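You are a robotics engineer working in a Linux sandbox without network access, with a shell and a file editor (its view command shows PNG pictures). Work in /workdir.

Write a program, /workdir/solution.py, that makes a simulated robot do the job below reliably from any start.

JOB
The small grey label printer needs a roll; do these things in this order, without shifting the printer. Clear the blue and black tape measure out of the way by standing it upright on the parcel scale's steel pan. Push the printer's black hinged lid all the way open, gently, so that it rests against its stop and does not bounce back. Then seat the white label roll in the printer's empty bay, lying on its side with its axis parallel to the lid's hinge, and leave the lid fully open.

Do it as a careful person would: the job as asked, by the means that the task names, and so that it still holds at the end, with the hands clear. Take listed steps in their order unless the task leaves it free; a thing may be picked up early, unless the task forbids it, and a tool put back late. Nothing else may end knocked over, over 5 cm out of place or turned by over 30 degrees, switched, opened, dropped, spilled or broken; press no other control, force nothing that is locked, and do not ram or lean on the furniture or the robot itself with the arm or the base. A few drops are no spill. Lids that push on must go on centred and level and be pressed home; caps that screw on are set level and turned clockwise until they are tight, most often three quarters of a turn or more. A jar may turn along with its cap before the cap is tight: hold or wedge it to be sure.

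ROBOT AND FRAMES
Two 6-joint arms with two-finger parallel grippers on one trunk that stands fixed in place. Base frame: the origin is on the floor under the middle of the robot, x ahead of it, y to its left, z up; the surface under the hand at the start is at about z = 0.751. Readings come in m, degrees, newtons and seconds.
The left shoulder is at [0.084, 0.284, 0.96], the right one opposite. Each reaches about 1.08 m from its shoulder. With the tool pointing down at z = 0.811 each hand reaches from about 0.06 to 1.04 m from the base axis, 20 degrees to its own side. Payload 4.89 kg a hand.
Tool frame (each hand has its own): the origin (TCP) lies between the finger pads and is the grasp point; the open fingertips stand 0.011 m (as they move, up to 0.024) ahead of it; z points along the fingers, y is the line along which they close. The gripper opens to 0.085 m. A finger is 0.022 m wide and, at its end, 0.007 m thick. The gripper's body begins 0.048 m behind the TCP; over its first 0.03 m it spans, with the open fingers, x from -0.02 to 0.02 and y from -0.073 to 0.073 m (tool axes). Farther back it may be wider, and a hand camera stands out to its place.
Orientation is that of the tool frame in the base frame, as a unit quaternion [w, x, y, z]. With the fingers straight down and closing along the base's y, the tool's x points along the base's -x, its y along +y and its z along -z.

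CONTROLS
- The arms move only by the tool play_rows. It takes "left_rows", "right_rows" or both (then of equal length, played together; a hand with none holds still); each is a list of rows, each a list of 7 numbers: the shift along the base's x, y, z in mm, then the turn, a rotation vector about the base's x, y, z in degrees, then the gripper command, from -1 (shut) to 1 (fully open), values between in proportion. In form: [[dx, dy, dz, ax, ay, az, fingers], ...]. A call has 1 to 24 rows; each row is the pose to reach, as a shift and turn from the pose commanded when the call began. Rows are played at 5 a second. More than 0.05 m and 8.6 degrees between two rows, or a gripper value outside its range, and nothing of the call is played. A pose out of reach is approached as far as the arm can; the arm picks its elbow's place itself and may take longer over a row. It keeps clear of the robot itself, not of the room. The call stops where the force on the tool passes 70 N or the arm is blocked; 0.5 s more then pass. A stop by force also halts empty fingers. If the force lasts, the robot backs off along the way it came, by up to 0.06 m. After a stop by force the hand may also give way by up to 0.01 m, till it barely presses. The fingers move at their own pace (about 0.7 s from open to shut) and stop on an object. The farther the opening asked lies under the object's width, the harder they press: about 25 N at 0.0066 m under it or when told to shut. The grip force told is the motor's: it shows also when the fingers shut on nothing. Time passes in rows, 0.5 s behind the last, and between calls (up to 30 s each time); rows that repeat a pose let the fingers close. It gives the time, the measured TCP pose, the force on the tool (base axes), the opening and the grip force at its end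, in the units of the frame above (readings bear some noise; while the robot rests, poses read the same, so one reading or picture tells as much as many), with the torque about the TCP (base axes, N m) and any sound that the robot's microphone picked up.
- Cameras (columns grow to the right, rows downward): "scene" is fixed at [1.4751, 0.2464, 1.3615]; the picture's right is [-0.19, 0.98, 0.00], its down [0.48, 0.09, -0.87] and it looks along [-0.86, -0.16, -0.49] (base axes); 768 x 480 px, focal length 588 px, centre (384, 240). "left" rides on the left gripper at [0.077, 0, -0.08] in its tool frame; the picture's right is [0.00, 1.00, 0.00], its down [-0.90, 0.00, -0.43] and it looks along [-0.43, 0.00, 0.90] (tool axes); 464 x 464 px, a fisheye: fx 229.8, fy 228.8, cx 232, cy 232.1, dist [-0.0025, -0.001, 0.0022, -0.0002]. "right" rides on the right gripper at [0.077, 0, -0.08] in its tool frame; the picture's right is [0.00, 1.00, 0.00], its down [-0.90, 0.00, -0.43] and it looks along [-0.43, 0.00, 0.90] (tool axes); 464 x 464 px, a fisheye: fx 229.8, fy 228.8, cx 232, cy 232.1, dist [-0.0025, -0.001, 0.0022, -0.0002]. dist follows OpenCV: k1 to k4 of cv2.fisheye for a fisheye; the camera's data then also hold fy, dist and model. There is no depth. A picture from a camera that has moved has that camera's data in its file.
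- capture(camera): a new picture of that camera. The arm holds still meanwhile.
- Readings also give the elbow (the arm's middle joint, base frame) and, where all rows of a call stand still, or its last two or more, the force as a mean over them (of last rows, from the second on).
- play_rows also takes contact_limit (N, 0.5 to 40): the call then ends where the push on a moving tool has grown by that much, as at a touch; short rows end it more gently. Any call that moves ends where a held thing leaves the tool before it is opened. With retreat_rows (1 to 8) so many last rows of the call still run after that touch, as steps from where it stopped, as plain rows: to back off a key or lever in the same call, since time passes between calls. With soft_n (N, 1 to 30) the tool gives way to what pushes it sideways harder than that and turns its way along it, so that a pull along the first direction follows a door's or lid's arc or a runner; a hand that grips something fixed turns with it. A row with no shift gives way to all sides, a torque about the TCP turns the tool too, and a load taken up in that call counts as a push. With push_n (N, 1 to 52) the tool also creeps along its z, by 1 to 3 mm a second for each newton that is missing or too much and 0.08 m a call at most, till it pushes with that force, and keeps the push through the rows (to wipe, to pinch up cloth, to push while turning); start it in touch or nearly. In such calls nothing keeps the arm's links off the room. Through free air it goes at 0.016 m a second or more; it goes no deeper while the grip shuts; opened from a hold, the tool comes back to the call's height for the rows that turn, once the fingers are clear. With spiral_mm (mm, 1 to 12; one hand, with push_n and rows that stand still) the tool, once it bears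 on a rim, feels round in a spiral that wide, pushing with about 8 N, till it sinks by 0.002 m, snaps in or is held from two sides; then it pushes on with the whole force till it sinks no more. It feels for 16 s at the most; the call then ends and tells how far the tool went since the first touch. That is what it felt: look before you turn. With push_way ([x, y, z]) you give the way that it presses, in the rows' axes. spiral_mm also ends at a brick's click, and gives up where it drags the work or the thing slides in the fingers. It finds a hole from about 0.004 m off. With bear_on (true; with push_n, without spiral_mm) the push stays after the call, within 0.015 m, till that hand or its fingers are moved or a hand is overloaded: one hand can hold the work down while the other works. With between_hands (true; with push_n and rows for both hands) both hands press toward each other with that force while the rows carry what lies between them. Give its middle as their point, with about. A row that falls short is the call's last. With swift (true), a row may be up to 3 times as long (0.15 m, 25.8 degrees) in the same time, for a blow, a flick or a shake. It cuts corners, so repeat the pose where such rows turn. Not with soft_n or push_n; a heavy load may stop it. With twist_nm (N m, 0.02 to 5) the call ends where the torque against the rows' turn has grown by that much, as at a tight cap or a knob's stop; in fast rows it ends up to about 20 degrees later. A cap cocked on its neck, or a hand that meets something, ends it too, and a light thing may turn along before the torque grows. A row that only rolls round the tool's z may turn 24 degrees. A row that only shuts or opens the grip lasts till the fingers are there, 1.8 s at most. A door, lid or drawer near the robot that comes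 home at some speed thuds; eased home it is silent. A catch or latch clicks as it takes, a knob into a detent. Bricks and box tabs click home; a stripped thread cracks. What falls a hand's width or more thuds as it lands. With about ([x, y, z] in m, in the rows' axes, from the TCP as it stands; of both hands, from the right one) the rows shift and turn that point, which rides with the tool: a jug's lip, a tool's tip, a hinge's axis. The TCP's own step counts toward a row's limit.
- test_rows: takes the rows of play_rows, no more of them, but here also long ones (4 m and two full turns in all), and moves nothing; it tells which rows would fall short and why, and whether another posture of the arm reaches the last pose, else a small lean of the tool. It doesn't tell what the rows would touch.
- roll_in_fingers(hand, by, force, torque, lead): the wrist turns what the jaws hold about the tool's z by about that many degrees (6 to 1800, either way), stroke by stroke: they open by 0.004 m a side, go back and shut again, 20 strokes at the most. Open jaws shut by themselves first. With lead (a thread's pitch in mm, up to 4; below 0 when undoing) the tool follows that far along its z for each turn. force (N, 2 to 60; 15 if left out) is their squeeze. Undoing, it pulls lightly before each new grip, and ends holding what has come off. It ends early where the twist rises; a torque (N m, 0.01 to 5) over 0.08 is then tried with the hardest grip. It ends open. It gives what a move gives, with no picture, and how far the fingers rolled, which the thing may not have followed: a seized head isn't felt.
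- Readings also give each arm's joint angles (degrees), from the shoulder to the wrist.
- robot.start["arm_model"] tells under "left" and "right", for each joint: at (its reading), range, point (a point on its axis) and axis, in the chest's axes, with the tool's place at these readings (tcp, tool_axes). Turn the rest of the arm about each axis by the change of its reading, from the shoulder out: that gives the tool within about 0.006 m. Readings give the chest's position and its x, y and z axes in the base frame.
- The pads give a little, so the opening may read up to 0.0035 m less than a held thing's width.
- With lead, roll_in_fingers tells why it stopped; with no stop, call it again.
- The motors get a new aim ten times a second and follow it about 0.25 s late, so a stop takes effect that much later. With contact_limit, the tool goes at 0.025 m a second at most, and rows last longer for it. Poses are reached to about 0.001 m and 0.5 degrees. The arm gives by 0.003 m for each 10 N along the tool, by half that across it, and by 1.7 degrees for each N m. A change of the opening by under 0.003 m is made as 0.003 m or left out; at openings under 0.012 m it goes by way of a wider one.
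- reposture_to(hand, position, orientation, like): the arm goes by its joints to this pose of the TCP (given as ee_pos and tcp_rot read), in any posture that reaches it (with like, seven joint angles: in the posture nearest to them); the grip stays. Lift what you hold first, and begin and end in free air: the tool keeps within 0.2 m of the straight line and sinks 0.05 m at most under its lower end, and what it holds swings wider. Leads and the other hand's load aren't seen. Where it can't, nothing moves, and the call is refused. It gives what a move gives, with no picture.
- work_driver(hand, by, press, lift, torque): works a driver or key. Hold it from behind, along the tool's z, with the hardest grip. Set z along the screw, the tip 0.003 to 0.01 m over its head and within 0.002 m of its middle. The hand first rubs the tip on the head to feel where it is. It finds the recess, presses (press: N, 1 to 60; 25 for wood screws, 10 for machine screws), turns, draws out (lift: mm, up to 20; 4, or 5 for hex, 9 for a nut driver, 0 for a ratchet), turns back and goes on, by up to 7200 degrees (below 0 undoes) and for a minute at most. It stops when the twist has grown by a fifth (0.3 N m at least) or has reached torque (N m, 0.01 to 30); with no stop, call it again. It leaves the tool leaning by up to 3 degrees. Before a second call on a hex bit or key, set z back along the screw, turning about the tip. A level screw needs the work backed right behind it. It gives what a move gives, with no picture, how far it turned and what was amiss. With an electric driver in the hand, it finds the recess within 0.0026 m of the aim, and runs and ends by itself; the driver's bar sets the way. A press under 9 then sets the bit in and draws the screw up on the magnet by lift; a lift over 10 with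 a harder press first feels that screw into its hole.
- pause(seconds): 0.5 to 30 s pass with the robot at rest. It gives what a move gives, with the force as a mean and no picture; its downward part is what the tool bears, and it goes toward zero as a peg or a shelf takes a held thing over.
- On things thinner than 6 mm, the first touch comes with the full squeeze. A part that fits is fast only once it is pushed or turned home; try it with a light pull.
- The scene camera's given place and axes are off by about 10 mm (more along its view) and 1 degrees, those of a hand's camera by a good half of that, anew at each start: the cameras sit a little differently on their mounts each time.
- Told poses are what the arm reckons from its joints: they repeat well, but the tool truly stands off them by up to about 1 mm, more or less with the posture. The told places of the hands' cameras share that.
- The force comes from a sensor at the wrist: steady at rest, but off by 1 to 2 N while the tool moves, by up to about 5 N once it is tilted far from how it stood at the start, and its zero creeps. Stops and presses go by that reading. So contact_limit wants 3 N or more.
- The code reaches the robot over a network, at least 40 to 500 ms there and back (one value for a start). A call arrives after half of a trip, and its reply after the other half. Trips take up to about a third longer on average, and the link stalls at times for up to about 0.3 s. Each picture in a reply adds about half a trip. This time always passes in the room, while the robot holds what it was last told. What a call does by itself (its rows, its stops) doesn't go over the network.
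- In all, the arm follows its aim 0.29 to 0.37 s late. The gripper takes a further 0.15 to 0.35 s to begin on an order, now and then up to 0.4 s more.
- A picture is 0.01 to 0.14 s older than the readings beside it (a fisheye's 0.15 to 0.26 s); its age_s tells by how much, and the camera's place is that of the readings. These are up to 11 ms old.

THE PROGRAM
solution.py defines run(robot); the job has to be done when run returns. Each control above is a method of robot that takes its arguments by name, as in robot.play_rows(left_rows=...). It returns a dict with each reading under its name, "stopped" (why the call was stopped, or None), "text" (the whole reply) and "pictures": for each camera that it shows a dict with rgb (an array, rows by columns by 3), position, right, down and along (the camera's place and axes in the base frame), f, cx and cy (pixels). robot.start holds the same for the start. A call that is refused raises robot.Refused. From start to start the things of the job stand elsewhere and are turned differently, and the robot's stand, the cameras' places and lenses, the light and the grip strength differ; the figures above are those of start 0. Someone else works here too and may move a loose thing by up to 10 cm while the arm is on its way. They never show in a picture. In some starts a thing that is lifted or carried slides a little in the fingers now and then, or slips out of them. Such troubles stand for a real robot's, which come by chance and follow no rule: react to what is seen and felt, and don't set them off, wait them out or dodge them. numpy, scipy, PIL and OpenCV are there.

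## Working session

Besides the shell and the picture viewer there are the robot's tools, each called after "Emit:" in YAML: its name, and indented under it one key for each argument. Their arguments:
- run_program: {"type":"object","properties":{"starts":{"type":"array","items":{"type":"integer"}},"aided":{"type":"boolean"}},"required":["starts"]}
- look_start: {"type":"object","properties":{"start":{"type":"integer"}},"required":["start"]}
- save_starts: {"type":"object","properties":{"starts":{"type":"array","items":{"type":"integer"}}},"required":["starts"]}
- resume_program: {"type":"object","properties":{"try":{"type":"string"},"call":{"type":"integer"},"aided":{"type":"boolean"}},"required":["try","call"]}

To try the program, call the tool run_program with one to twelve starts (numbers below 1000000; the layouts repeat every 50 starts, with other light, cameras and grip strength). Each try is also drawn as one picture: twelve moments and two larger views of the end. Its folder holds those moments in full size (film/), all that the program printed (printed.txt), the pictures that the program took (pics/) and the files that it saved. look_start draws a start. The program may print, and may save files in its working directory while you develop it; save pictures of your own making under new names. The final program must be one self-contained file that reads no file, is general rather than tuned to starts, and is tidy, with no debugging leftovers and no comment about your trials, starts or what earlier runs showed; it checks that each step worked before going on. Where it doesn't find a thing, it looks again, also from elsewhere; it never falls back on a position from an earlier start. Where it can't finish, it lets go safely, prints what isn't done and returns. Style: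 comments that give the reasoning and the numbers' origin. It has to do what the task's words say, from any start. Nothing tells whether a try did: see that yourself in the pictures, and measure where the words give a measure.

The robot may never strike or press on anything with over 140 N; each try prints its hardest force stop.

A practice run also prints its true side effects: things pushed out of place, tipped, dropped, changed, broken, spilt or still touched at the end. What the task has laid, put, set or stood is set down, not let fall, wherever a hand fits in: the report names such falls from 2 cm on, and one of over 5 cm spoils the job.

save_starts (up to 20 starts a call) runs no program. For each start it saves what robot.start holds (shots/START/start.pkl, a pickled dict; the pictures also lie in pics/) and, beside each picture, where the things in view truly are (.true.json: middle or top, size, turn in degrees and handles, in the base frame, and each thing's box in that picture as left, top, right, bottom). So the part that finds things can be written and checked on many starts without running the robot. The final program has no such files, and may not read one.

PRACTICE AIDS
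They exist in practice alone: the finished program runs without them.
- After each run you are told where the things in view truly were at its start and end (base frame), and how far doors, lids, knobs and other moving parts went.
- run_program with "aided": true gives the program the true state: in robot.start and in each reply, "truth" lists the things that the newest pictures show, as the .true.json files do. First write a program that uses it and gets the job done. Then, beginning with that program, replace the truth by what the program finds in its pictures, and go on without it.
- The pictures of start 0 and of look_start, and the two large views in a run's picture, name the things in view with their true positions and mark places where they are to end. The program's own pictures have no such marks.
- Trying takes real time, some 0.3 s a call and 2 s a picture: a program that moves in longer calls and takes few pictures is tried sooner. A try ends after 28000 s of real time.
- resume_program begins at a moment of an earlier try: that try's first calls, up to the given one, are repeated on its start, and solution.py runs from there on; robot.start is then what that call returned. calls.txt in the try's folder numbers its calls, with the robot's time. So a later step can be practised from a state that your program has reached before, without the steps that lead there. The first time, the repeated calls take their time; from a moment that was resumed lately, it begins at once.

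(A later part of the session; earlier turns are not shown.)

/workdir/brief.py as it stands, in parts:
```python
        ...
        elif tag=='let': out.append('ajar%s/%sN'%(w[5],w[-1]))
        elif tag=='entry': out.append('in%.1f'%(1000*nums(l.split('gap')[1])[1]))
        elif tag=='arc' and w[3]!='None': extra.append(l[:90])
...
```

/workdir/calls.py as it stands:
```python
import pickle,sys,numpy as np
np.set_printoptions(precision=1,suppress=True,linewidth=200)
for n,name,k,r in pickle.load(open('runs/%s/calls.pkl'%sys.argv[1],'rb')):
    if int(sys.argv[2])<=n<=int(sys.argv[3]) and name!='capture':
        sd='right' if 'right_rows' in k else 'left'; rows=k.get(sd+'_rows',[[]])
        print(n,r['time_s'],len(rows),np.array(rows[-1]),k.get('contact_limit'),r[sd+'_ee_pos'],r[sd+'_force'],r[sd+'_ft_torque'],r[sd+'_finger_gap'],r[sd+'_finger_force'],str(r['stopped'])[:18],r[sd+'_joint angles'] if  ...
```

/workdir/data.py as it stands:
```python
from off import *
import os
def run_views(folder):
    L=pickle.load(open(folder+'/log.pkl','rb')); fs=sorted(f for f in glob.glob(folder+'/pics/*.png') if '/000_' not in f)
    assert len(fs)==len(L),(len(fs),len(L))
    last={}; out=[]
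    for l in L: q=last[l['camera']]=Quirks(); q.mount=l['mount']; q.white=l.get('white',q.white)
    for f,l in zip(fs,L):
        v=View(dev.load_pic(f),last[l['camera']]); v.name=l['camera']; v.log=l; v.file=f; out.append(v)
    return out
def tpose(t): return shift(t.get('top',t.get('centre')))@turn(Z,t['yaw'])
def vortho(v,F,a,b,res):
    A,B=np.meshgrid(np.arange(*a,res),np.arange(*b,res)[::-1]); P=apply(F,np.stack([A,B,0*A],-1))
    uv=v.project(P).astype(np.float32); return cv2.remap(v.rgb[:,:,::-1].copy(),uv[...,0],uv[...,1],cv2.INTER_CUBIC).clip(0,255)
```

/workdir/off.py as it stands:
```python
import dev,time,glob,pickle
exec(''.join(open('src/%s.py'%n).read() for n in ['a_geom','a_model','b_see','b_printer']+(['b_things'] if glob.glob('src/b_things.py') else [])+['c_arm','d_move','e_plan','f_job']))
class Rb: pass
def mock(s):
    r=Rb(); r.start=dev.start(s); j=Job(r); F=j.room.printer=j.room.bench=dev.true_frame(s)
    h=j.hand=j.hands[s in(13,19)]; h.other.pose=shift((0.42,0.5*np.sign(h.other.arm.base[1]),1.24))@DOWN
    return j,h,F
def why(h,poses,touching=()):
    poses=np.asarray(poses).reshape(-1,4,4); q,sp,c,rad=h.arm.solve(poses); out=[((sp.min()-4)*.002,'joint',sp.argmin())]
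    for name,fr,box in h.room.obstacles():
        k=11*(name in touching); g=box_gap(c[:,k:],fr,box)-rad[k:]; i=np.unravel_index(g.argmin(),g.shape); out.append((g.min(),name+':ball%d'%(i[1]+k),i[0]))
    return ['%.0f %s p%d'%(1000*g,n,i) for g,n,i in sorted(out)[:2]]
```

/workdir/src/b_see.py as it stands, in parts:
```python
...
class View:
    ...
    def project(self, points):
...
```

Emit:
run_program:
  starts: [14,7,23,10,55,74,84,69]
  aided: true

```text
start 14: the program ran to its end; ended at 339 s after 121 calls; force stops 0; side effects: none; picture: runs/028_start14/film.png
truly, at the start (base frame, m): tape measure middle [0.846, 0.19, 0.907], turned -88.0 degrees; scale platter top [0.802, -0.158, 0.811], turned -88.0 degrees; printer lid middle [0.845, 0.19, 0.869], turned to -0.0 degrees (shut 0.0, open 100.0); label roll middle [0.261, -0.136, 0.79], turned 163.0 degrees; bench lamp switch middle [0.464, 0.414, 1.143], turned to 8.0 degrees (shut -8.0, open 8.0); tare button middle [0.64, -0.225, 0.798], slid to -0.0 (shut 0.0, open 0.003); daylight lamp box middle [0.52, -0.362, 0.863], turned -88.0 degrees; short carton flap middle [0.773, -0.409, 1.047], turned to 120.0 degrees (shut 0.0, open 120.0); scale switch middle [0.642, -0.29, 0.798], turned to 8.0 degrees (shut -8.0, open 8.0); printer switch middle [0.733, 0.141, 0.877], turned to -8.0 degrees (shut -8.0, open 8.0); parcel scale middle [0.772, -0.159, 0.782], turned -88.0 degrees; print button middle [0.73, 0.23, 0.877], slid to -0.0 (shut 0.0, open 0.003)
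truly, at the end (base frame, m): tape measure middle [0.798, -0.151, 0.844], turned -166.0 degrees; scale platter top [0.802, -0.158, 0.811], turned -88.0 degrees; printer lid middle [0.918, 0.193, 0.929], turned to 100.0 degrees (shut 0.0, open 100.0); label roll middle [0.841, 0.194, 0.809], turned -88.0 degrees; bench lamp switch middle [0.464, 0.414, 1.143], turned to 8.0 degrees (shut -8.0, open 8.0); long carton flap middle [0.634, -0.679, 1.052], turned to 120.0 degrees (shut 0.0, open 120.0); daylight lamp box middle [0.523, -0.497, 0.863], turned -83.0 degrees; short carton flap middle [0.773, -0.409, 1.047], turned to 120.0 degrees (shut 0.0, open 120.0); daylight lamp box middle [0.52, -0.362, 0.863], turned -88.0 degrees; daylight lamp box middle [0.531, -0.632, 0.863], turned -92.0 degrees
truly, parts that move: printer lid turns from 0 (shut) to 100 (open) degrees: -0 at the start, -0 to 100 on the way, 100 at the end; bench lamp switch turns from -8 (shut) to 8 (open) degrees: 8 at the start, 8 to 8 on the way, 8 at the end; tare button slides from 0 (shut) to 3 (open) mm: -0 at the start, -0 to -0 on the way, -0 at the end; short carton flap turns from 0 (shut) to 120 (open) degrees: 120 at the start, 120 to 120 on the way, 120 at the end; scale switch turns from -8 (shut) to 8 (open) degrees: 8 at the start, 8 to 8 on the way, 8 at the end; printer switch turns from -8 (shut) to 8 (open) degrees: -8 at the start, -8 to -8 on the way, -8 at the end; print button slides from 0 (shut) to 3 (open) mm: -0 at the start, -0 to -0 on the way, -0 at the end; long carton flap turns from 0 (shut) to 120 (open) degrees: 120 at the start, 120 to 120 on the way, 120 at the end

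start 7: the program ran to its end; ended at 456 s after 148 calls; force stops 0; side effects: none; picture: runs/028_start7/film.png
truly, at the start (base frame, m): tape measure middle [0.844, 0.2, 0.906], turned -88.0 degrees; scale platter top [0.724, -0.129, 0.81], turned 179.0 degrees; printer lid middle [0.842, 0.2, 0.867], turned to -0.0 degrees (shut 0.0, open 100.0); label roll middle [0.367, -0.183, 0.789], turned -86.0 degrees; bench lamp switch middle [0.46, 0.422, 1.142], turned to 8.0 degrees (shut -8.0, open 8.0); print button middle [0.727, 0.241, 0.876], slid to -0.0 (shut 0.0, open 0.003); printer switch middle [0.731, 0.151, 0.876], turned to -8.0 degrees (shut -8.0, open 8.0); cleaning rag middle [0.34, 0.3, 0.75], its own corners [[0.198, 0.341, 0.75], [0.2, 0.338, 0.751], [0.455, 0.383, 0.751], [0.455, 0.385, 0.75]], 52% lying open; scale switch middle [0.6, 0.037, 0.797], turned to 8.0 degrees (shut -8.0, open 8.0); daylight lamp box middle [0.521, -0.354, 0.862], turned -88.0 degrees; label printer middle [0.76, 0.197, 0.812], turned -88.0 degrees; tare button middle [0.665, 0.036, 0.797], slid to -0.0 (shut 0.0, open 0.003); label printer plug middle [0.774, 0.435, 0.822], turned 2.0 degrees
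truly, at the end (base frame, m): tape measure middle [0.683, -0.129, 0.843], turned 179.0 degrees; scale platter top [0.724, -0.129, 0.81], turned 179.0 degrees; printer lid middle [0.916, 0.204, 0.928], turned to 100.0 degrees (shut 0.0, open 100.0); label roll middle [0.838, 0.205, 0.808], turned 93.0 degrees; long carton flap middle [0.638, -0.669, 1.051], turned to 120.0 degrees (shut 0.0, open 120.0); daylight lamp box middle [0.525, -0.489, 0.862], turned -83.0 degrees; daylight lamp box middle [0.534, -0.623, 0.862], turned -92.0 degrees; short carton flap middle [0.775, -0.399, 1.046], turned to 120.0 degrees (shut 0.0, open 120.0); daylight lamp box middle [0.521, -0.354, 0.862], turned -88.0 degrees
truly, parts that move: printer lid turns from 0 (shut) to 100 (open) degrees: -0 at the start, -0 to 100 on the way, 100 at the end; bench lamp switch turns from -8 (shut) to 8 (open) degrees: 8 at the start, 8 to 8 on the way, 8 at the end; print button slides from 0 (shut) to 3 (open) mm: -0 at the start, -0 to -0 on the way, -0 at the end; printer switch turns from -8 (shut) to 8 (open) degrees: -8 at the start, -8 to -8 on the way, -8 at the end; scale switch turns from -8 (shut) to 8 (open) degrees: 8 at the start, 8 to 8 on the way, 8 at the end; tare button slides from 0 (shut) to 3 (open) mm: -0 at the start, -0 to -0 on the way, -0 at the end; long carton flap turns from 0 (shut) to 120 (open) degrees: 120 at the start, 120 to 120 on the way, 120 at the end; short carton flap turns from 0 (shut) to 120 (open) degrees: 120 at the start, 120 to 120 on the way, 120 at the end

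start 23: the program ran to its end; ended at 345 s after 121 calls; force stops 0; side effects: none; picture: runs/028_start23/film.png
truly, at the start (base frame, m): tape measure middle [0.92, 0.264, 0.904], turned -85.0 degrees; scale platter top [0.852, -0.096, 0.808], turned 3.0 degrees; printer lid middle [0.918, 0.264, 0.866], turned to -0.0 degrees (shut 0.0, open 100.0); label roll middle [0.558, -0.182, 0.787], turned 90.0 degrees; bench lamp switch middle [0.526, 0.468, 1.14], turned to 8.0 degrees (shut -8.0, open 8.0); daylight lamp box middle [0.621, -0.304, 0.86], turned -85.0 degrees; cleaning rag middle [0.412, 0.342, 0.748], its own corners [[0.268, 0.376, 0.748], [0.27, 0.373, 0.75], [0.524, 0.43, 0.75], [0.524, 0.432, 0.748]], 52% lying open; short carton flap middle [0.876, -0.338, 1.044], turned to 120.0 degrees (shut 0.0, open 120.0); print button middle [0.802, 0.299, 0.874], slid to -0.0 (shut 0.0, open 0.003); daylight lamp box middle [0.631, -0.439, 0.86], turned -80.0 degrees; printer switch middle [0.809, 0.209, 0.874], turned to -8.0 degrees (shut -8.0, open 8.0)
truly, at the end (base frame, m): tape measure middle [0.851, -0.099, 0.841], turned -176.0 degrees; scale platter top [0.852, -0.096, 0.808], turned 3.0 degrees; printer lid middle [0.991, 0.27, 0.926], turned to 100.0 degrees (shut 0.0, open 100.0); label roll middle [0.914, 0.267, 0.806], turned -85.0 degrees; long carton flap middle [0.751, -0.614, 1.049], turned to 120.0 degrees (shut 0.0, open 120.0); daylight lamp box middle [0.631, -0.439, 0.86], turned -80.0 degrees; daylight lamp box middle [0.646, -0.573, 0.86], turned -89.0 degrees
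truly, parts that move: printer lid turns from 0 (shut) to 100 (open) degrees: -0 at the start, -0 to 100 on the way, 100 at the end; bench lamp switch turns from -8 (shut) to 8 (open) degrees: 8 at the start, 8 to 8 on the way, 8 at the end; short carton flap turns from 0 (shut) to 120 (open) degrees: 120 at the start, 120 to 120 on the way, 120 at the end; print button slides from 0 (shut) to 3 (open) mm: -0 at the start, -0 to -0 on the way, -0 at the end; printer switch turns from -8 (shut) to 8 (open) degrees: -8 at the start, -8 to -8 on the way, -8 at the end; long carton flap turns from 0 (shut) to 120 (open) degrees: 120 at the start, -0.2 to 120 on the way, 120 at the end; long carton flap turns from 0 (shut) to 120 (open) degrees: 120 at the start, 120 to 120 on the way, 120 at the end; long carton flap turns from 0 (shut) to 120 (open) degrees: -0.2 at the start, -0.2 to -0.2 on the way, -0.2 at the end

start 10: the program ran to its end; ended at 376 s after 145 calls; force stops 0; side effects: tape measure tipped; picture: runs/028_start10/film.png
truly, at the start (base frame, m): tape measure middle [0.95, 0.273, 0.909], turned -83.0 degrees; scale platter top [0.92, -0.116, 0.812], turned -76.0 degrees; printer lid middle [0.949, 0.273, 0.87], turned to -0.0 degrees (shut 0.0, open 100.0); label roll middle [0.47, -0.049, 0.791], turned -145.0 degrees; bench lamp switch middle [0.551, 0.466, 1.145], turned to 8.0 degrees (shut -8.0, open 8.0); daylight lamp box middle [0.669, -0.303, 0.864], turned -83.0 degrees; cleaning rag middle [0.44, 0.336, 0.753], its own corners [[0.296, 0.367, 0.752], [0.298, 0.364, 0.754], [0.549, 0.428, 0.754], [0.55, 0.43, 0.752]], 52% lying open; tare button middle [0.775, -0.215, 0.8], slid to -0.0 (shut 0.0, open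 0.003); scale switch middle [0.79, -0.278, 0.8], turned to 8.0 degrees (shut -8.0, open 8.0); print button middle [0.831, 0.305, 0.879], slid to -0.0 (shut 0.0, open 0.003); short carton flap middle [0.925, -0.329, 1.049], turned to 120.0 degrees (shut 0.0, open 120.0); daylight lamp box middle [0.682, -0.437, 0.864], turned -78.0 degrees
truly, at the end (base frame, m): tape measure middle [0.924, -0.116, 0.847], turned -33.0 degrees; scale platter top [0.921, -0.119, 0.812], turned -77.0 degrees; printer lid middle [1.022, 0.283, 0.93], turned to 100.0 degrees (shut 0.0, open 100.0); label roll middle [0.945, 0.273, 0.811], turned -83.0 degrees; long carton flap middle [0.808, -0.609, 1.054], turned to 120.0 degrees (shut 0.0, open 120.0)
truly, parts that move: printer lid turns from 0 (shut) to 100 (open) degrees: -0 at the start, -0 to 100 on the way, 100 at the end; bench lamp switch turns from -8 (shut) to 8 (open) degrees: 8 at the start, 8 to 8 on the way, 8 at the end; tare button slides from 0 (shut) to 3 (open) mm: -0 at the start, -0 to -0 on the way, -0 at the end; scale switch turns from -8 (shut) to 8 (open) degrees: 8 at the start, 8 to 8 on the way, 8 at the end; print button slides from 0 (shut) to 3 (open) mm: -0 at the start, -0 to -0 on the way, -0 at the end; short carton flap turns from 0 (shut) to 120 (open) degrees: 120 at the start, 120 to 120 on the way, 120 at the end; long carton flap turns from 0 (shut) to 120 (open) degrees: 120 at the start, -0.2 to 120 on the way, 120 at the end; printer switch turns from -8 (shut) to 8 (open) degrees: -8 at the start, -8 to -8 on the way, -8 at the end

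start 55: the program ran to its end; ended at 356 s after 124 calls; force stops 0; side effects: none; picture: runs/028_start55/film.png
truly, at the start (base frame, m): tape measure middle [0.923, 0.067, 0.913], turned -97.0 degrees; scale platter top [0.804, -0.329, 0.816], turned -100.0 degrees; printer lid middle [0.921, 0.067, 0.874], turned to -0.0 degrees (shut 0.0, open 100.0); label roll middle [0.341, -0.079, 0.795], turned -104.0 degrees; bench lamp switch middle [0.579, 0.347, 1.148], turned to 8.0 degrees (shut -8.0, open 8.0); daylight lamp box middle [0.516, -0.429, 0.868], turned -97.0 degrees; print button middle [0.814, 0.125, 0.882], slid to -0.0 (shut 0.0, open 0.003); tare button middle [0.632, -0.362, 0.804], slid to -0.0 (shut 0.0, open 0.003); cleaning rag middle [0.441, 0.246, 0.756], its own corners [[0.308, 0.308, 0.756], [0.309, 0.305, 0.758], [0.568, 0.309, 0.758], [0.569, 0.311, 0.756]], 52% lying open; printer switch middle [0.804, 0.036, 0.883], turned to -8.0 degrees (shut -8.0, open 8.0); scale switch middle [0.621, -0.426, 0.804], turned to 8.0 degrees (shut -8.0, open 8.0); short carton flap middle [0.759, -0.514, 1.052], turned to 120.0 degrees (shut 0.0, open 120.0); parcel scale middle [0.775, -0.323, 0.787], turned -100.0 degrees; daylight lamp box middle [0.499, -0.563, 0.868], turned -92.0 degrees; label printer middle [0.84, 0.077, 0.819], turned -97.0 degrees
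truly, at the end (base frame, m): tape measure middle [0.766, -0.226, 0.85], turned -178.0 degrees; scale platter top [0.804, -0.329, 0.816], turned -100.0 degrees; printer lid middle [0.995, 0.058, 0.934], turned to 100.0 degrees (shut 0.0, open 100.0); label roll middle [0.918, 0.07, 0.814], turned -97.0 degrees; long carton flap middle [0.581, -0.759, 1.057], turned to 120.0 degrees (shut 0.0, open 120.0); daylight lamp box middle [0.499, -0.563, 0.868], turned -92.0 degrees; short carton flap middle [0.759, -0.514, 1.052], turned to 120.0 degrees (shut 0.0, open 120.0); daylight lamp box middle [0.516, -0.429, 0.868], turned -97.0 degrees; daylight lamp box middle [0.486, -0.697, 0.868], turned -101.0 degrees
truly, parts that move: printer lid turns from 0 (shut) to 100 (open) degrees: -0 at the start, -0 to 100 on the way, 100 at the end; bench lamp switch turns from -8 (shut) to 8 (open) degrees: 8 at the start, 8 to 8 on the way, 8 at the end; print button slides from 0 (shut) to 3 (open) mm: -0 at the start, -0 to -0 on the way, -0 at the end; tare button slides from 0 (shut) to 3 (open) mm: -0 at the start, -0 to -0 on the way, -0 at the end; printer switch turns from -8 (shut) to 8 (open) degrees: -8 at the start, -8 to -8 on the way, -8 at the end; scale switch turns from -8 (shut) to 8 (open) degrees: 8 at the start, 8 to 8 on the way, 8 at the end; short carton flap turns from 0 (shut) to 120 (open) degrees: 120 at the start, 120 to 120 on the way, 120 at the end; long carton flap turns from 0 (shut) to 120 (open) degrees: 120 at the start, 120 to 120 on the way, 120 at the end

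start 74: the program ran to its end; ended at 301 s after 121 calls; force stops 0; side effects: none; picture: runs/028_start74/film.png
truly, at the start (base frame, m): tape measure middle [0.873, 0.224, 0.899], turned -86.0 degrees; scale platter top [0.797, -0.188, 0.803], turned 97.0 degrees; printer lid middle [0.872, 0.224, 0.861], turned to -0.0 degrees (shut 0.0, open 100.0); label roll middle [0.464, 0.097, 0.782], turned -156.0 degrees; bench lamp switch middle [0.482, 0.432, 1.135], turned to 8.0 degrees (shut -8.0, open 8.0); daylight lamp box middle [0.57, -0.341, 0.855], turned -86.0 degrees; short carton flap middle [0.825, -0.377, 1.039], turned to 120.0 degrees (shut 0.0, open 120.0); daylight lamp box middle [0.578, -0.475, 0.855], turned -81.0 degrees; parcel scale middle [0.827, -0.185, 0.774], turned 97.0 degrees; daylight lamp box middle [0.773, -0.454, 0.866], turned 4.0 degrees; print button middle [0.756, 0.26, 0.869], slid to -0.0 (shut 0.0, open 0.003)
truly, at the end (base frame, m): tape measure middle [0.793, -0.183, 0.836], turned -164.0 degrees; printer lid middle [0.945, 0.233, 0.921], turned to 100.0 degrees (shut 0.0, open 100.0); label roll middle [0.868, 0.226, 0.801], turned -85.0 degrees; long carton flap middle [0.697, -0.652, 1.044], turned to 120.0 degrees (shut 0.0, open 120.0); daylight lamp box middle [0.578, -0.475, 0.855], turned -81.0 degrees; daylight lamp box middle [0.592, -0.61, 0.855], turned -90.0 degrees; daylight lamp box middle [0.57, -0.341, 0.855], turned -86.0 degrees
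truly, parts that move: printer lid turns from 0 (shut) to 100 (open) degrees: -0 at the start, -0 to 100 on the way, 100 at the end; bench lamp switch turns from -8 (shut) to 8 (open) degrees: 8 at the start, 8 to 8 on the way, 8 at the end; short carton flap turns from 0 (shut) to 120 (open) degrees: 120 at the start, 120 to 120 on the way, 120 at the end; print button slides from 0 (shut) to 3 (open) mm: -0 at the start, -0 to -0 on the way, -0 at the end; long carton flap turns from 0 (shut) to 120 (open) degrees: 120 at the start, -0.2 to 120 on the way, 120 at the end; printer switch turns from -8 (shut) to 8 (open) degrees: -8 at the start, -8 to -8 on the way, -8 at the end; scale switch turns from -8 (shut) to 8 (open) degrees: 8 at the start, 8 to 8 on the way, 8 at the end; tare button slides from 0 (shut) to 3 (open) mm: -0 at the start, -0 to -0 on the way, -0 at the end

start 84: the program ran to its end; ended at 306 s after 116 calls; force stops 0; side effects: none; picture: runs/028_start84/film.png
truly, at the start (base frame, m): tape measure middle [0.898, 0.074, 0.903], turned -95.0 degrees; scale platter top [0.794, -0.238, 0.807], turned -103.0 degrees; printer lid middle [0.896, 0.075, 0.865], turned to -0.0 degrees (shut 0.0, open 100.0); label roll middle [0.516, -0.041, 0.786], turned -62.0 degrees; bench lamp switch middle [0.545, 0.343, 1.139], turned to 8.0 degrees (shut -8.0, open 8.0)
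truly, at the end (base frame, m): tape measure middle [0.746, -0.224, 0.84], turned 178.0 degrees; scale platter top [0.794, -0.238, 0.807], turned -103.0 degrees; printer lid middle [0.969, 0.067, 0.925], turned to 100.0 degrees (shut 0.0, open 100.0); label roll middle [0.892, 0.079, 0.805], turned -95.0 degrees; long carton flap middle [0.584, -0.762, 1.048], turned to 120.0 degrees (shut 0.0, open 120.0); short carton flap middle [0.753, -0.511, 1.043], turned to 120.0 degrees (shut 0.0, open 120.0); daylight lamp box middle [0.495, -0.569, 0.859], turned -90.0 degrees; daylight lamp box middle [0.508, -0.435, 0.859], turned -95.0 degrees; daylight lamp box middle [0.486, -0.704, 0.859], turned -99.0 degrees
truly, parts that move: printer lid turns from 0 (shut) to 100 (open) degrees: -0 at the start, -0 to 100 on the way, 100 at the end; bench lamp switch turns from -8 (shut) to 8 (open) degrees: 8 at the start, 8 to 8 on the way, 8 at the end; long carton flap turns from 0 (shut) to 120 (open) degrees: 120 at the start, 120 to 120 on the way, 120 at the end; short carton flap turns from 0 (shut) to 120 (open) degrees: 120 at the start, 120 to 120 on the way, 120 at the end; printer switch turns from -8 (shut) to 8 (open) degrees: -8 at the start, -8 to -8 on the way, -8 at the end; print button slides from 0 (shut) to 3 (open) mm: -0 at the start, -0 to -0 on the way, -0 at the end; tare button slides from 0 (shut) to 3 (open) mm: -0 at the start, -0 to -0 on the way, -0 at the end; scale switch turns from -8 (shut) to 8 (open) degrees: 8 at the start, 8 to 8 on the way, 8 at the end

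start 69: the program ran to its end; ended at 303 s after 121 calls; force stops 0; side effects: none; picture: runs/028_start69/film.png
truly, at the start (base frame, m): tape measure middle [0.71, -0.037, 0.899], turned 51.0 degrees; scale platter top [0.961, 0.184, 0.802], turned 51.0 degrees; printer lid middle [0.712, -0.038, 0.86], turned to -0.0 degrees (shut 0.0, open 100.0); label roll middle [1.003, -0.182, 0.783], turned 175.0 degrees; long carton flap middle [0.73, 0.462, 0.989], turned to -0.2 degrees (shut 0.0, open 120.0); label printer plug middle [0.607, -0.259, 0.814], turned 141.0 degrees; long carton flap middle [0.822, 0.387, 0.989], turned to -0.2 degrees (shut 0.0, open 120.0); print button middle [0.771, -0.145, 0.869], slid to -0.0 (shut 0.0, open 0.003); bench lamp switch middle [0.851, -0.458, 1.135], turned to 8.0 degrees (shut -8.0, open 8.0); label printer cord middle [0.65, -0.18, 0.752]; packed carton middle [0.776, 0.425, 0.865], turned 51.0 degrees; printer switch middle [0.828, -0.075, 0.869], turned to -8.0 degrees (shut -8.0, open 8.0); label printer middle [0.775, -0.09, 0.805], turned 51.0 degrees
truly, at the end (base frame, m): tape measure middle [0.865, 0.138, 0.836], turned 52.0 degrees; scale platter top [0.961, 0.184, 0.802], turned 51.0 degrees; printer lid middle [0.654, 0.007, 0.92], turned to 100.0 degrees (shut 0.0, open 100.0); label roll middle [0.71, -0.046, 0.801], turned -129.0 degrees; long carton flap middle [0.73, 0.462, 0.989], turned to -0.2 degrees (shut 0.0, open 120.0); bench lamp switch middle [0.851, -0.458, 1.135], turned to 8.0 degrees (shut -8.0, open 8.0)
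truly, parts that move: printer lid turns from 0 (shut) to 100 (open) degrees: -0 at the start, -0 to 100 on the way, 100 at the end; long carton flap turns from 0 (shut) to 120 (open) degrees: -0.2 at the start, -0.2 to -0.2 on the way, -0.2 at the end; long carton flap turns from 0 (shut) to 120 (open) degrees: -0.2 at the start, -0.2 to -0.2 on the way, -0.2 at the end; print button slides from 0 (shut) to 3 (open) mm: -0 at the start, -0 to -0 on the way, -0 at the end; bench lamp switch turns from -8 (shut) to 8 (open) degrees: 8 at the start, 8 to 8 on the way, 8 at the end; printer switch turns from -8 (shut) to 8 (open) degrees: -8 at the start, -8 to -8 on the way, -8 at the end; long carton flap turns from 0 (shut) to 120 (open) degrees: -0.2 at the start, -0.2 to -0.2 on the way, -0.2 at the end; tare button slides from 0 (shut) to 3 (open) mm: -0 at the start, -0 to -0 on the way, -0 at the end
```

```bash
cd /workdir && sed -i "s/        elif tag=='entry'/        elif tag=='probe': out.append('p%.1f'%(1000*float(w[-1])))\n        elif tag=='entry'/" brief.py; python3 brief.py 028
```

```text
7 down29 #41found err[1, 0, 1, -7] #43near err[1, 0, 1, -7] down1 tilt18 ajar2.6/0.4N p1.6 p2.5 p2.2 p2.3 in2.3 stop100.0 #111near err[-60, -1, -1, 1] seat1 bay[1.01 1.55] END 456s  100 0 [0 1 0 ] [0 0 0 ] 
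      #111 the roll has moved
10 down31 #45found err[4, 1, 0, -2] #47near err[4, 1, 0, -2] down8 #66found err[3, 0, -1, -4] tilt18 ajar2.6/-0.4N p2.3 p3.1 p3.7 in3.7 stop101.5 seat0 bay[0.64 1.67] #143found err[4, 0, -3, -5] END 376s  100 0 [1 1 0 ] [0 0 0 ] 
14 down5 tilt21 ajar2.6/1.7N p1.4 p2.2 p2.4 in2.4 stop100.5 seat1 bay[1.28 1.68] END 339s  100 0 [0 0 0 ] [0 0 0 ] 
23 down1 tilt18 ajar2.6/0.6N p2.1 p2.3 p3.1 in3.1 stop100.0 seat0 bay[1.47 0.81] END 345s  100 0 [0 0 0 ] [0 0 0 ] 
55 down1 tilt18 ajar2.6/1.3N p3.0 p3.4 p3.0 p3.4 in3.4 stop102.0 seat1 bay[0.99 0.97] END 356s  100 0 [1 0 0 ] [1 0 0 ] 
69 down-1 tilt12 ajar2.6/0.3N p1.1 p1.7 p1.6 in1.6 stop100.0 #95near err[-2, 3, -2, 1] seat1 bay[1.64 1.33] END 303s  100 0 [-1 -1 0 ] [0 0 0 ] 
74 down0 tilt21 ajar2.6/2.4N p2.7 p3.4 p3.5 in3.5 stop101.0 seat1 bay[0.95 1.35] END 300s  100 0 [0 3 0 ] [-1 1 0 ] 
84 down2 tilt24 ajar2.6/2.2N p1.2 p1.7 p1.8 in1.8 stop100.0 seat1 bay[0.36 1.43] END 306s  100 0 [ 0 -1 0 ] [1 0 0 ] 
```

```bash
cd /workdir && sed -n 7,26p runs/028_start10/notes.txt | cut -c1-220; python3 calls.py 028_start10 27 38 j | cut -c1-260; echo; sed -n 7,20p runs/028_start7/notes.txt | cut -c1-220;  python3 calls.py 028_start7 26 35 j| cut -c1-260
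```

```text
#16 0s pan scal at [-0.136 -0.381 -0.057] up [0. 0. 1.] merit [] err [-2.1 -0.3  0.1] 0.0 tilt None 0.7643
#18 0s glimpse tape at [-0.06  -0.001  0.039] up [0. 0. 1.] merit [2.] err [ 1.   0.8 -0.9] 0.3 tilt 1
#25 0s found tape at [-0.06  -0.001  0.039] up [0. 0. 1.] merit [1.96 1.83 1.61] err [ 0.4  0.9 -0.9] -0.6 tilt 1
#27 0s near tape at [-0.061  0.001  0.039] up [0. 0. 1.] merit [1.73] err [-0.7  0.7 -0.9] 1.2 tilt 1
#30 86s grip lid -0.0 [0. 0. 0.] [0. 0. 0.] F [-1.   0.2  0.8] gap 0.032 16.1299
#35 96s down lid -0.0 [0. 0. 0.] [0. 0. 0.] F [-0.4  0.2 -1.1] gap 0.032 0.0312
#39 0s glimpse tape at [-0.298 -0.359 -0.082] up [-1.  0.  0.] merit [1.34] err [  8.3  -9.3 -43.9] -178.9 tilt 101
#45 0s found tape at [-0.304 -0.349 -0.039] up [-0.  0.  1.] merit [1.74 2.   1.5 ] err [ 3.7  0.9 -0.5] -1.5 tilt 101
#47 0s near tape at [-0.304 -0.349 -0.038] up [-0.  0.  1.] merit [1.26] err [ 3.7  0.7 -0. ] -2.2 tilt 101
#50 142s grip lid -0.0 [0. 0. 0.] [0. 0. 0.] F [-2.3  0.7  0.3] gap 0.034 11.2447
#55 152s down lid -0.0 [0. 0. 0.] [0. 0. 0.] F [-1.3  0.6  0.1] gap 0.034 0.0078
#59 0s glimpse tape at [-0.133 -0.382 -0.021] up [-1.  0.  0.] merit [1.68] err [-2.4  0.5  1.1] -4.7 tilt 101
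#66 0s found tape at [-0.128 -0.386 -0.023] up [-0. -0.  1.] merit [1.68 1.9  1.98] err [ 3.4  0.4 -1.1] -4.5 tilt 101
#68 0s check err at rib [ 0.5 -0.2  0.1] -0.02 lid -0.0 59 2.5
#72 205s touch lid -0.0 [0. 0. 0.] [0. 0. 0.] F [-0.7  0.1  2. ] gap 0.0704 -0.0002 18.0761
#75 210s rocked lid 3.2 [0. 1. 1.] [0. 0. 0.] F [-3.   2.7  0.7] gap 0.0604
#76 212s let go lid 2.6 [1. 1. 0.] [0. 0. 0.] F [-1.2 -0.6  0.3] gap 0.0748 -0.4
#83 228s probe lid 2.6 [1. 1. 0.] [0. 0. 0.] F [-0.  -1.3  0. ] gap 0.0852 1.75 0.0023
#86 234s probe lid 2.6 [1. 1. 0.] [0. 0. 0.] F [ 0.1 -1.2  0.6] gap 0.0852 0.85 0.0031
#89 240s probe lid 2.6 [1. 1. 0.] [0. 0. 0.] F [-0.3 -0.8  0.6] gap 0.0852 1.3 0.0037
28 80.8 1 [0.4 0.8 0.2 0.  0.1 1.7 1. ] None [0.9395, 0.2553, 0.9691] [-0.8, 0.0, 0.4] [-0.04, -0.09, -0.05] 0.0852 0.0 None [6.6, 61.8, 0.0, 24.5, 93.1, 107.3, 105.2]
29 83.8 11 [  8.   15.5 -52.1  -0.7   4.9   0.    1. ] 4.0 [0.9478, 0.2711, 0.9171] [-1.2, 0.8, -0.3] [-0.12, -0.15, -0.05] 0.0852 0.1 None [5.3, 69.8, 0.0, 14.5, 86.5, 106.2, 103.8]
30 86.1 4 [ 0.  0.  0.  0.  0.  0. -1.] None [0.9477, 0.271, 0.9177] [-1.0, 0.1, 0.8] [-0.07, -0.06, -0.04] 0.032 44.4 None [5.3, 69.9, 0.0, 14.3, 86.3, 106.2, 103.8]
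31 87.4 3 [ 0.   0.  25.   0.7 -4.9 -0.  -1. ] None [0.9475, 0.2712, 0.9423] [-0.4, 0.0, -2.8] [-0.02, -0.02, -0.02] 0.032 43.5 None [5.6, 63.2, 0.0, 25.6, 95.6, 107.3, 104.0]
32 92.1 20 [ -89.6 -353.9  -58.8    7.8    9.6  -93.9   -1. ] None [0.858, -0.0833, 0.8845] [-0.4, -0.2, 0.4] [0.01, -0.11, 0.02] 0.032 43.5 None [26.0, 68.0, 0.0, 25.5, 106.8, 97.5, 29.3]
33 93.0 1 [-0.2  0.7 -1.2  0.2  0.2 -0.1 -1. ] None [0.8579, -0.0826, 0.8844] [0.1, -1.1, 3.0] [-0.18, -0.14, -0.04] 0.032 43.5 None [25.9, 67.9, 0.0, 25.7, 106.9, 97.2, 28.6]
34 94.2 23 [  0.   0. -45.   0.   0.   0.  -1.] 3.0 [0.8576, -0.0826, 0.8845] [-0.4, 0.1, -0.1] [-0.1, -0.13, -0.02] 0.032 44.2 stopped in row 3 ( [25.9, 68.0, 0.0, 25.4, 106.6, 97.3, 28.7]
35 95.5 24 [  0.1  -0.  -23.6   0.   -0.    0.2  -1. ] 3.5 [0.8575, -0.0827, 0.8845] [-0.4, 0.2, -1.1] [-0.03, -0.09, 0.0] 0.032 43.8 stopped in row 4 ( [25.9, 68.0, 0.0, 25.4, 106.5, 97.4, 28.7]
36 97.8 4 [0. 0. 0. 0. 0. 0. 1.] None [0.8574, -0.0827, 0.8845] [-0.5, -0.5, 0.1] [0.07, -0.05, 0.02] 0.0852 0.1 None [25.9, 68.1, 0.0, 25.2, 106.3, 97.4, 29.0]
37 99.3 4 [-17.8  -1.2  67.6   0.   -0.1   0.4   1. ] None [0.8403, -0.0835, 0.952] [-0.3, 0.1, -0.1] [-0.01, -0.02, -0.01] 0.0852 0.0 None [26.6, 63.7, 0.0, 23.9, 100.3, 97.7, 30.0]
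38 101.3 6 [-52.7  46.3  96.2 -11.6  -6.3  -5.5   1. ] None [0.787, -0.037, 1.0482] [-0.9, -0.4, 0.2] [0.09, -0.12, 0.07] 0.0852 0.0 None [22.4, 39.6, 0.0, 58.9, 121.9, 87.3, 23.5]

#15 0s pan scal at [-0.192 -0.324 -0.057] up [0. 0. 1.] merit [] err [-2.7  0.2 -1.6] 1.0 tilt None 0.8782
#17 0s glimpse tape at [-0.061 -0.002  0.039] up [0. 0. 1.] merit [1.44] err [ 1.5 -0.8 -1.6] 2.7 tilt 1
#22 0s found tape at [-0.061 -0.002  0.039] up [0. 0. 1.] merit [1.42 1.75 1.99] err [ 1.4 -0.5 -1.6] 2.5 tilt 1
#24 0s near tape at [-0.061 -0.002  0.039] up [0. 0. 1.] merit [2.03] err [ 1.4 -0.7 -1.6] 2.2 tilt 1
#27 90s grip lid -0.0 [0. 0. 0.] [0. 0. 0.] F [ 1.8 -1.7  1.5] gap 0.0319 25.0
#32 101s down lid -0.0 [0. 0. 0.] [0. 0. 0.] F [ 0.9 -0.8 -1.1] gap 0.0319 0.0294
#36 0s glimpse tape at [-0.267 -0.38  -0.021] up [1. 0. 0.] merit [1.67] err [ 8.7 -0.2  0.4] -179.8 tilt 101
#41 0s found tape at [-0.273 -0.386 -0.021] up [ 1. -0. -0.] merit [1.75 1.85 2.3 ] err [ 0.7 -0.4  0.8] -7.4 tilt 101
#43 0s near tape at [-0.273 -0.386 -0.021] up [ 1. -0. -0.] merit [2.01] err [ 0.7 -0.4  0.8] -7.4 tilt 101
#46 151s grip lid -0.0 [0. 0. 0.] [0. 0. 0.] F [-1.3  1.4  1. ] gap 0.0319 41.0494
#51 166s down lid -0.0 [0. 0. 0.] [0. 0. 0.] F [-1.3 -1.2  3.5] gap 0.0319 0.0014
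#55 0s glimpse tape at [-0.238 -0.323 -0.024] up [0. 0. 1.] merit [1.95] err [ 1.9  0.9 -1.1] 1.6 tilt 1
#60 0s found tape at [-0.238 -0.322 -0.024] up [0. 0. 1.] merit [1.86 2.11 2.27] err [ 2.2 -0.1 -1.1] 0.6 tilt 1
#62 0s check err at rib [ 0.1 -0.3 -1.6] 0.31 lid -0.0 60 0.5
26 87.0 12 [ -1.7  23.2 -49.8   0.    0.   -0.    1. ] 4.0 [0.8439, 0.1953, 0.9117] [1.5, -1.6, 1.0] [0.1, 0.21, 0.07] 0.0852 0.1 None [13.5, 57.5, 0.0, 38.9, 88.0, 113.9, -70.4]
27 90.0 4 [ 0.  0.  0.  0.  0.  0. -1.] None [0.844, 0.1953, 0.9119] [1.9, -1.6, 1.5] [0.1, 0.22, 0.07] 0.0319 33.8 None [13.5, 57.5, 0.0, 38.9, 88.0, 113.9, -70.4]
28 91.8 3 [ 0.  0. 25.  0. -0. -0. -1.] None [0.8439, 0.1955, 0.9378] [2.0, -1.2, 1.7] [0.1, 0.21, 0.07] 0.0319 30.6 None [13.5, 56.9, 0.0, 36.1, 84.8, 113.9, -70.5]
29 96.2 16 [-119.5 -326.6  -57.5   -0.     0.   -54.2   -1. ] None [0.7246, -0.1314, 0.8786] [0.7, -0.7, -2.4] [0.03, 0.15, 0.06] 0.0319 34.0 None [37.4, 58.1, 0.0, 46.3, 110.3, 114.3, -103.8]
30 97.6 1 [-0.5 -0.1  0.6  0.1  0.1  0.  -1. ] None [0.7238, -0.1316, 0.8799] [1.1, -0.6, -1.9] [-0.01, 0.23, 0.06] 0.0319 33.9 None [37.5, 58.0, 0.0, 46.3, 110.2, 114.4, -103.8]
31 99.3 23 [  0.   0. -45.   0.   0.   0.  -1.] 3.0 [0.724, -0.1315, 0.8786] [0.6, -1.1, -0.7] [0.05, 0.12, 0.06] 0.0319 34.3 stopped in row 4 ( [37.5, 58.0, 0.0, 46.4, 110.4, 114.4, -103.8]
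32 101.2 24 [  0.    0.  -23.7   0.    0.1   0.   -1. ] 3.5 [0.724, -0.1314, 0.8786] [0.9, -0.8, -1.1] [0.04, 0.14, 0.07] 0.0319 34.0 stopped in row 4 ( [37.5, 58.0, 0.0, 46.4, 110.4, 114.4, -103.8]
33 103.9 4 [0. 0. 0. 0. 0. 0. 1.] None [0.7244, -0.1314, 0.8781] [1.4, -1.5, 0.5] [0.17, 0.21, 0.14] 0.0847 0.1 None [37.5, 58.3, 0.0, 46.0, 109.9, 114.5, -103.8]
34 105.9 4 [-22.6 -19.1  62.9   0.    0.2   0.    1. ] None [0.7008, -0.1509, 0.9413] [1.0, -0.8, 0.0] [0.1, 0.15, 0.08] 0.0847 0.0 None [39.5, 55.6, 0.0, 41.5, 101.9, 114.7, -101.6]
35 109.1 10 [ -0.1  56.5 116.1 -30.4  12.1  17.2   1. ] None [0.701, -0.0941, 1.0575] [-0.8, 0.9, 0.2] [-0.1, -0.11, 0.02] 0.0847 0.0 None [27.4, 40.2, 0.0, 50.9, 100.9, 83.7, -92.1]
```

View /workdir/runs/028_start10/film.png

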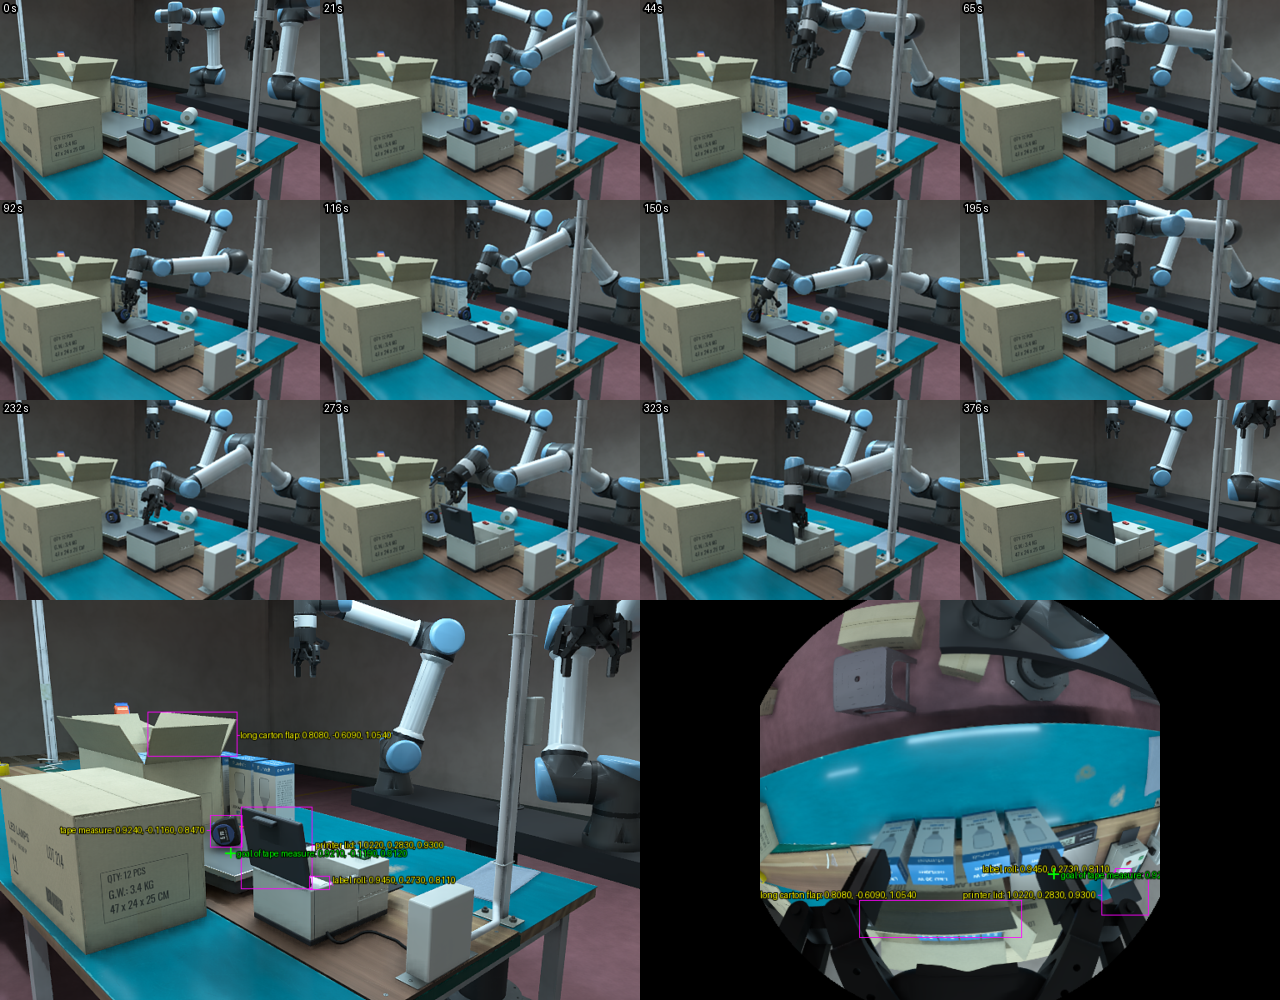

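```bash
cd /workdir && grep -h "down lid" runs/02[2345]*/notes.txt | awk '{print $NF}' | tr '\n' ' '; ls runs/028_start10/film; cat > t47.py <<'E'
from data import *
ims=[]
for run,ns in (('028_start10',(25,45,66)),('028_start7',(41,60)),('028_start69',(30,))):
    V=run_views('runs/'+run)
    for n in ns:
        for v in [v for v in V if v.log['n']<=n][-3:]:
            t=v.log['truth']['tape measure']; c=v.project(np.array(t['centre'])); r=0.06*230/np.linalg.norm(v.eye-t['centre'])
            M=np.array([[2*r/300,0,c[0]-r],[0,2*r/300,c[1]-r]])
            im=cv2.warpAffine(v.rgb[:,:,::-1].copy(),M,(300,300),flags=cv2.WARP_INVERSE_MAP|cv2.INTER_CUBIC)
            ims.append(255*(im.clip(0,255)/255)**0.7)
cv2.imwrite('m.png',np.vstack([np.hstack(ims[i:i+6]) for i in range(0,len(ims),6)]))
print(t)
E
python3 t47.py
```

```text
-0.0004 0.0012 0.0374 0.0059 -0.0005 0.0023 0.0008 0.0 0.0054 0.0059 0.0223 0.006 0.0063 -0.0004 -0.0001 0.0092 0.0013 0.0047 0.0071 -0.0002 0.0011 -0.0001 00_0s.png
01_21s.png
02_44s.png
03_65s.png
04_92s.png
05_116s.png
06_150s.png
07_195s.png
08_232s.png
09_273s.png
10_323s.png
11_376s.png
{'name': 'tape measure', 'centre': [0.71, -0.037, 0.899], 'size': [0.072, 0.032, 0.067], 'yaw': 51.0, 'tilt': 1, 'foot_top_z': [0.865, 0.933]}[ WARN:0@1.210] global loadsave.cpp:1063 imwrite_ Unsupported depth image for selected encoder is fallbacked to CV_8U.
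```

View /workdir/m.png

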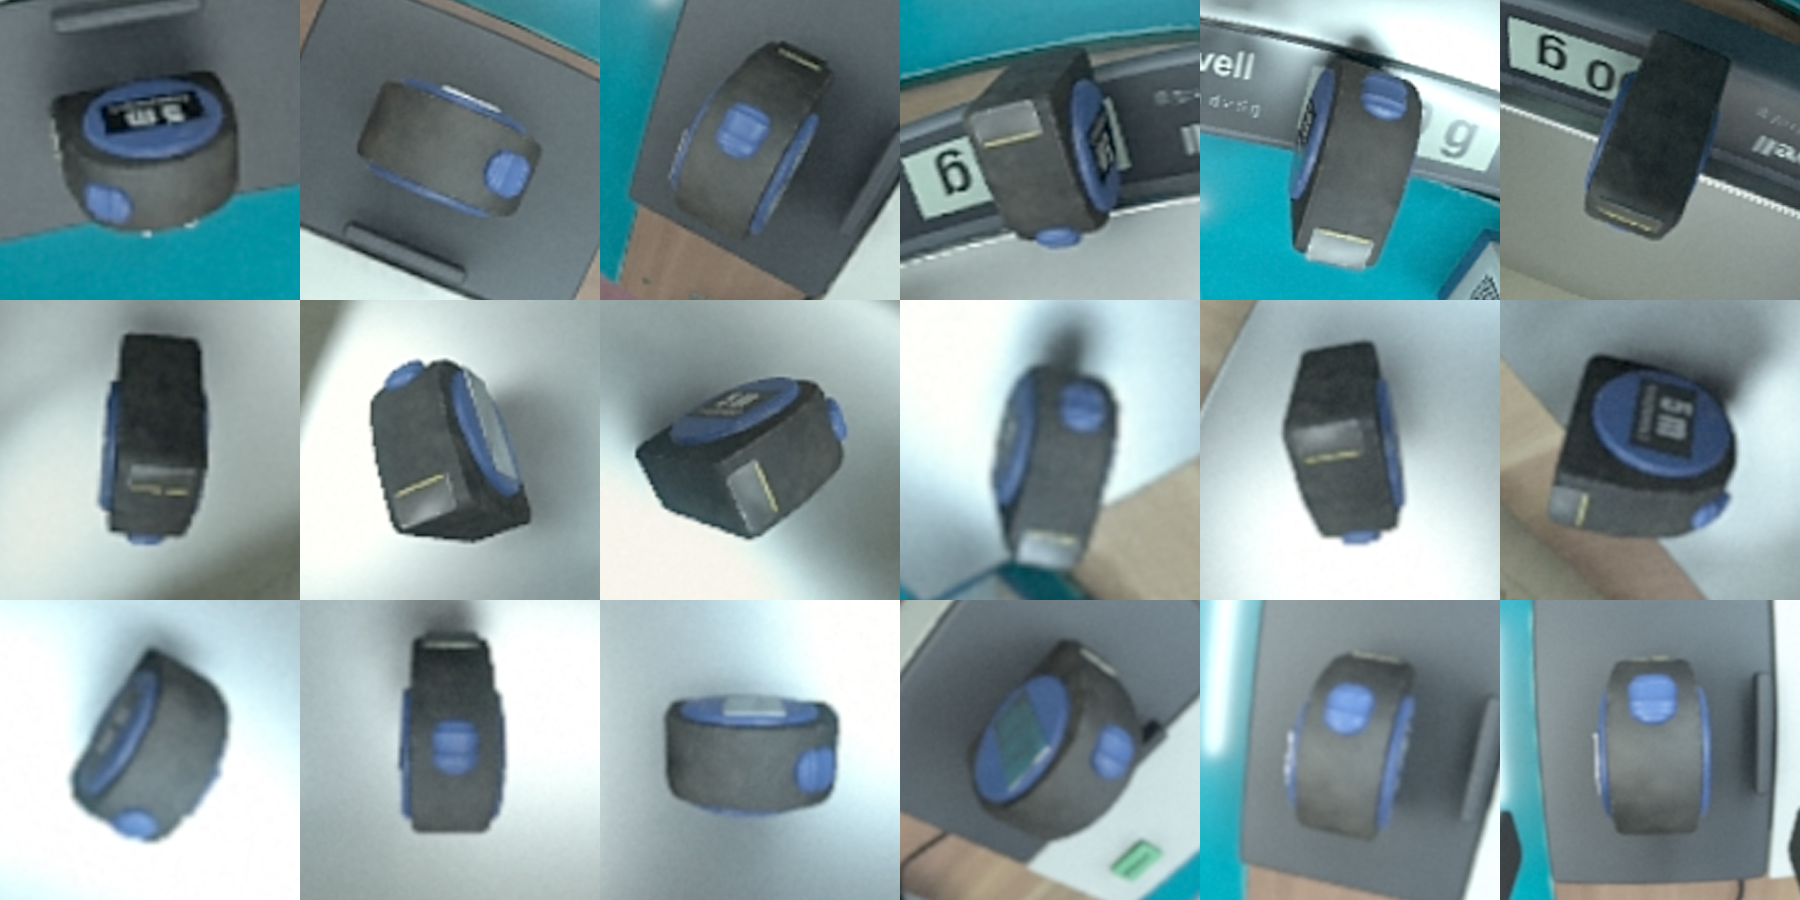

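```bash
cd /workdir && cat > solution.py <<'E'
import numpy as np
from scipy.spatial.transform import Rotation
def run(robot):
    r=robot.capture(camera='left'); s=robot.start
    R=Rotation.from_quat(np.roll(s['left_tcp_rot'],-1)).as_matrix()
    r2=robot.capture(camera='scene')
    for t in r['truth']+r2['truth']:
        if t['name']=='tape measure': print(t,(np.array(t['centre'])-s['left_ee_pos']),(np.array(t['centre'])-s['left_ee_pos'])@R,R.round(2),s['left_force'],s['left_ft_torque'])
E
grep -h "down lid" runs/02[2345]*/notes.txt -H | awk '$NF>0.02'
```

```text
runs/022_start4/notes.txt:#33 94s tape down lid -0.0 [0. 0. 0.] [0. 0. 0.] F [ 0.5 -0.8 -0.7] gap 0.0324 0.0374
runs/024_start10/notes.txt:#35 97s down lid -0.0 [0. 0. 0.] [0. 0. 0.] F [-1.3 -1.3 -1.2] gap 0.032 0.0223
```

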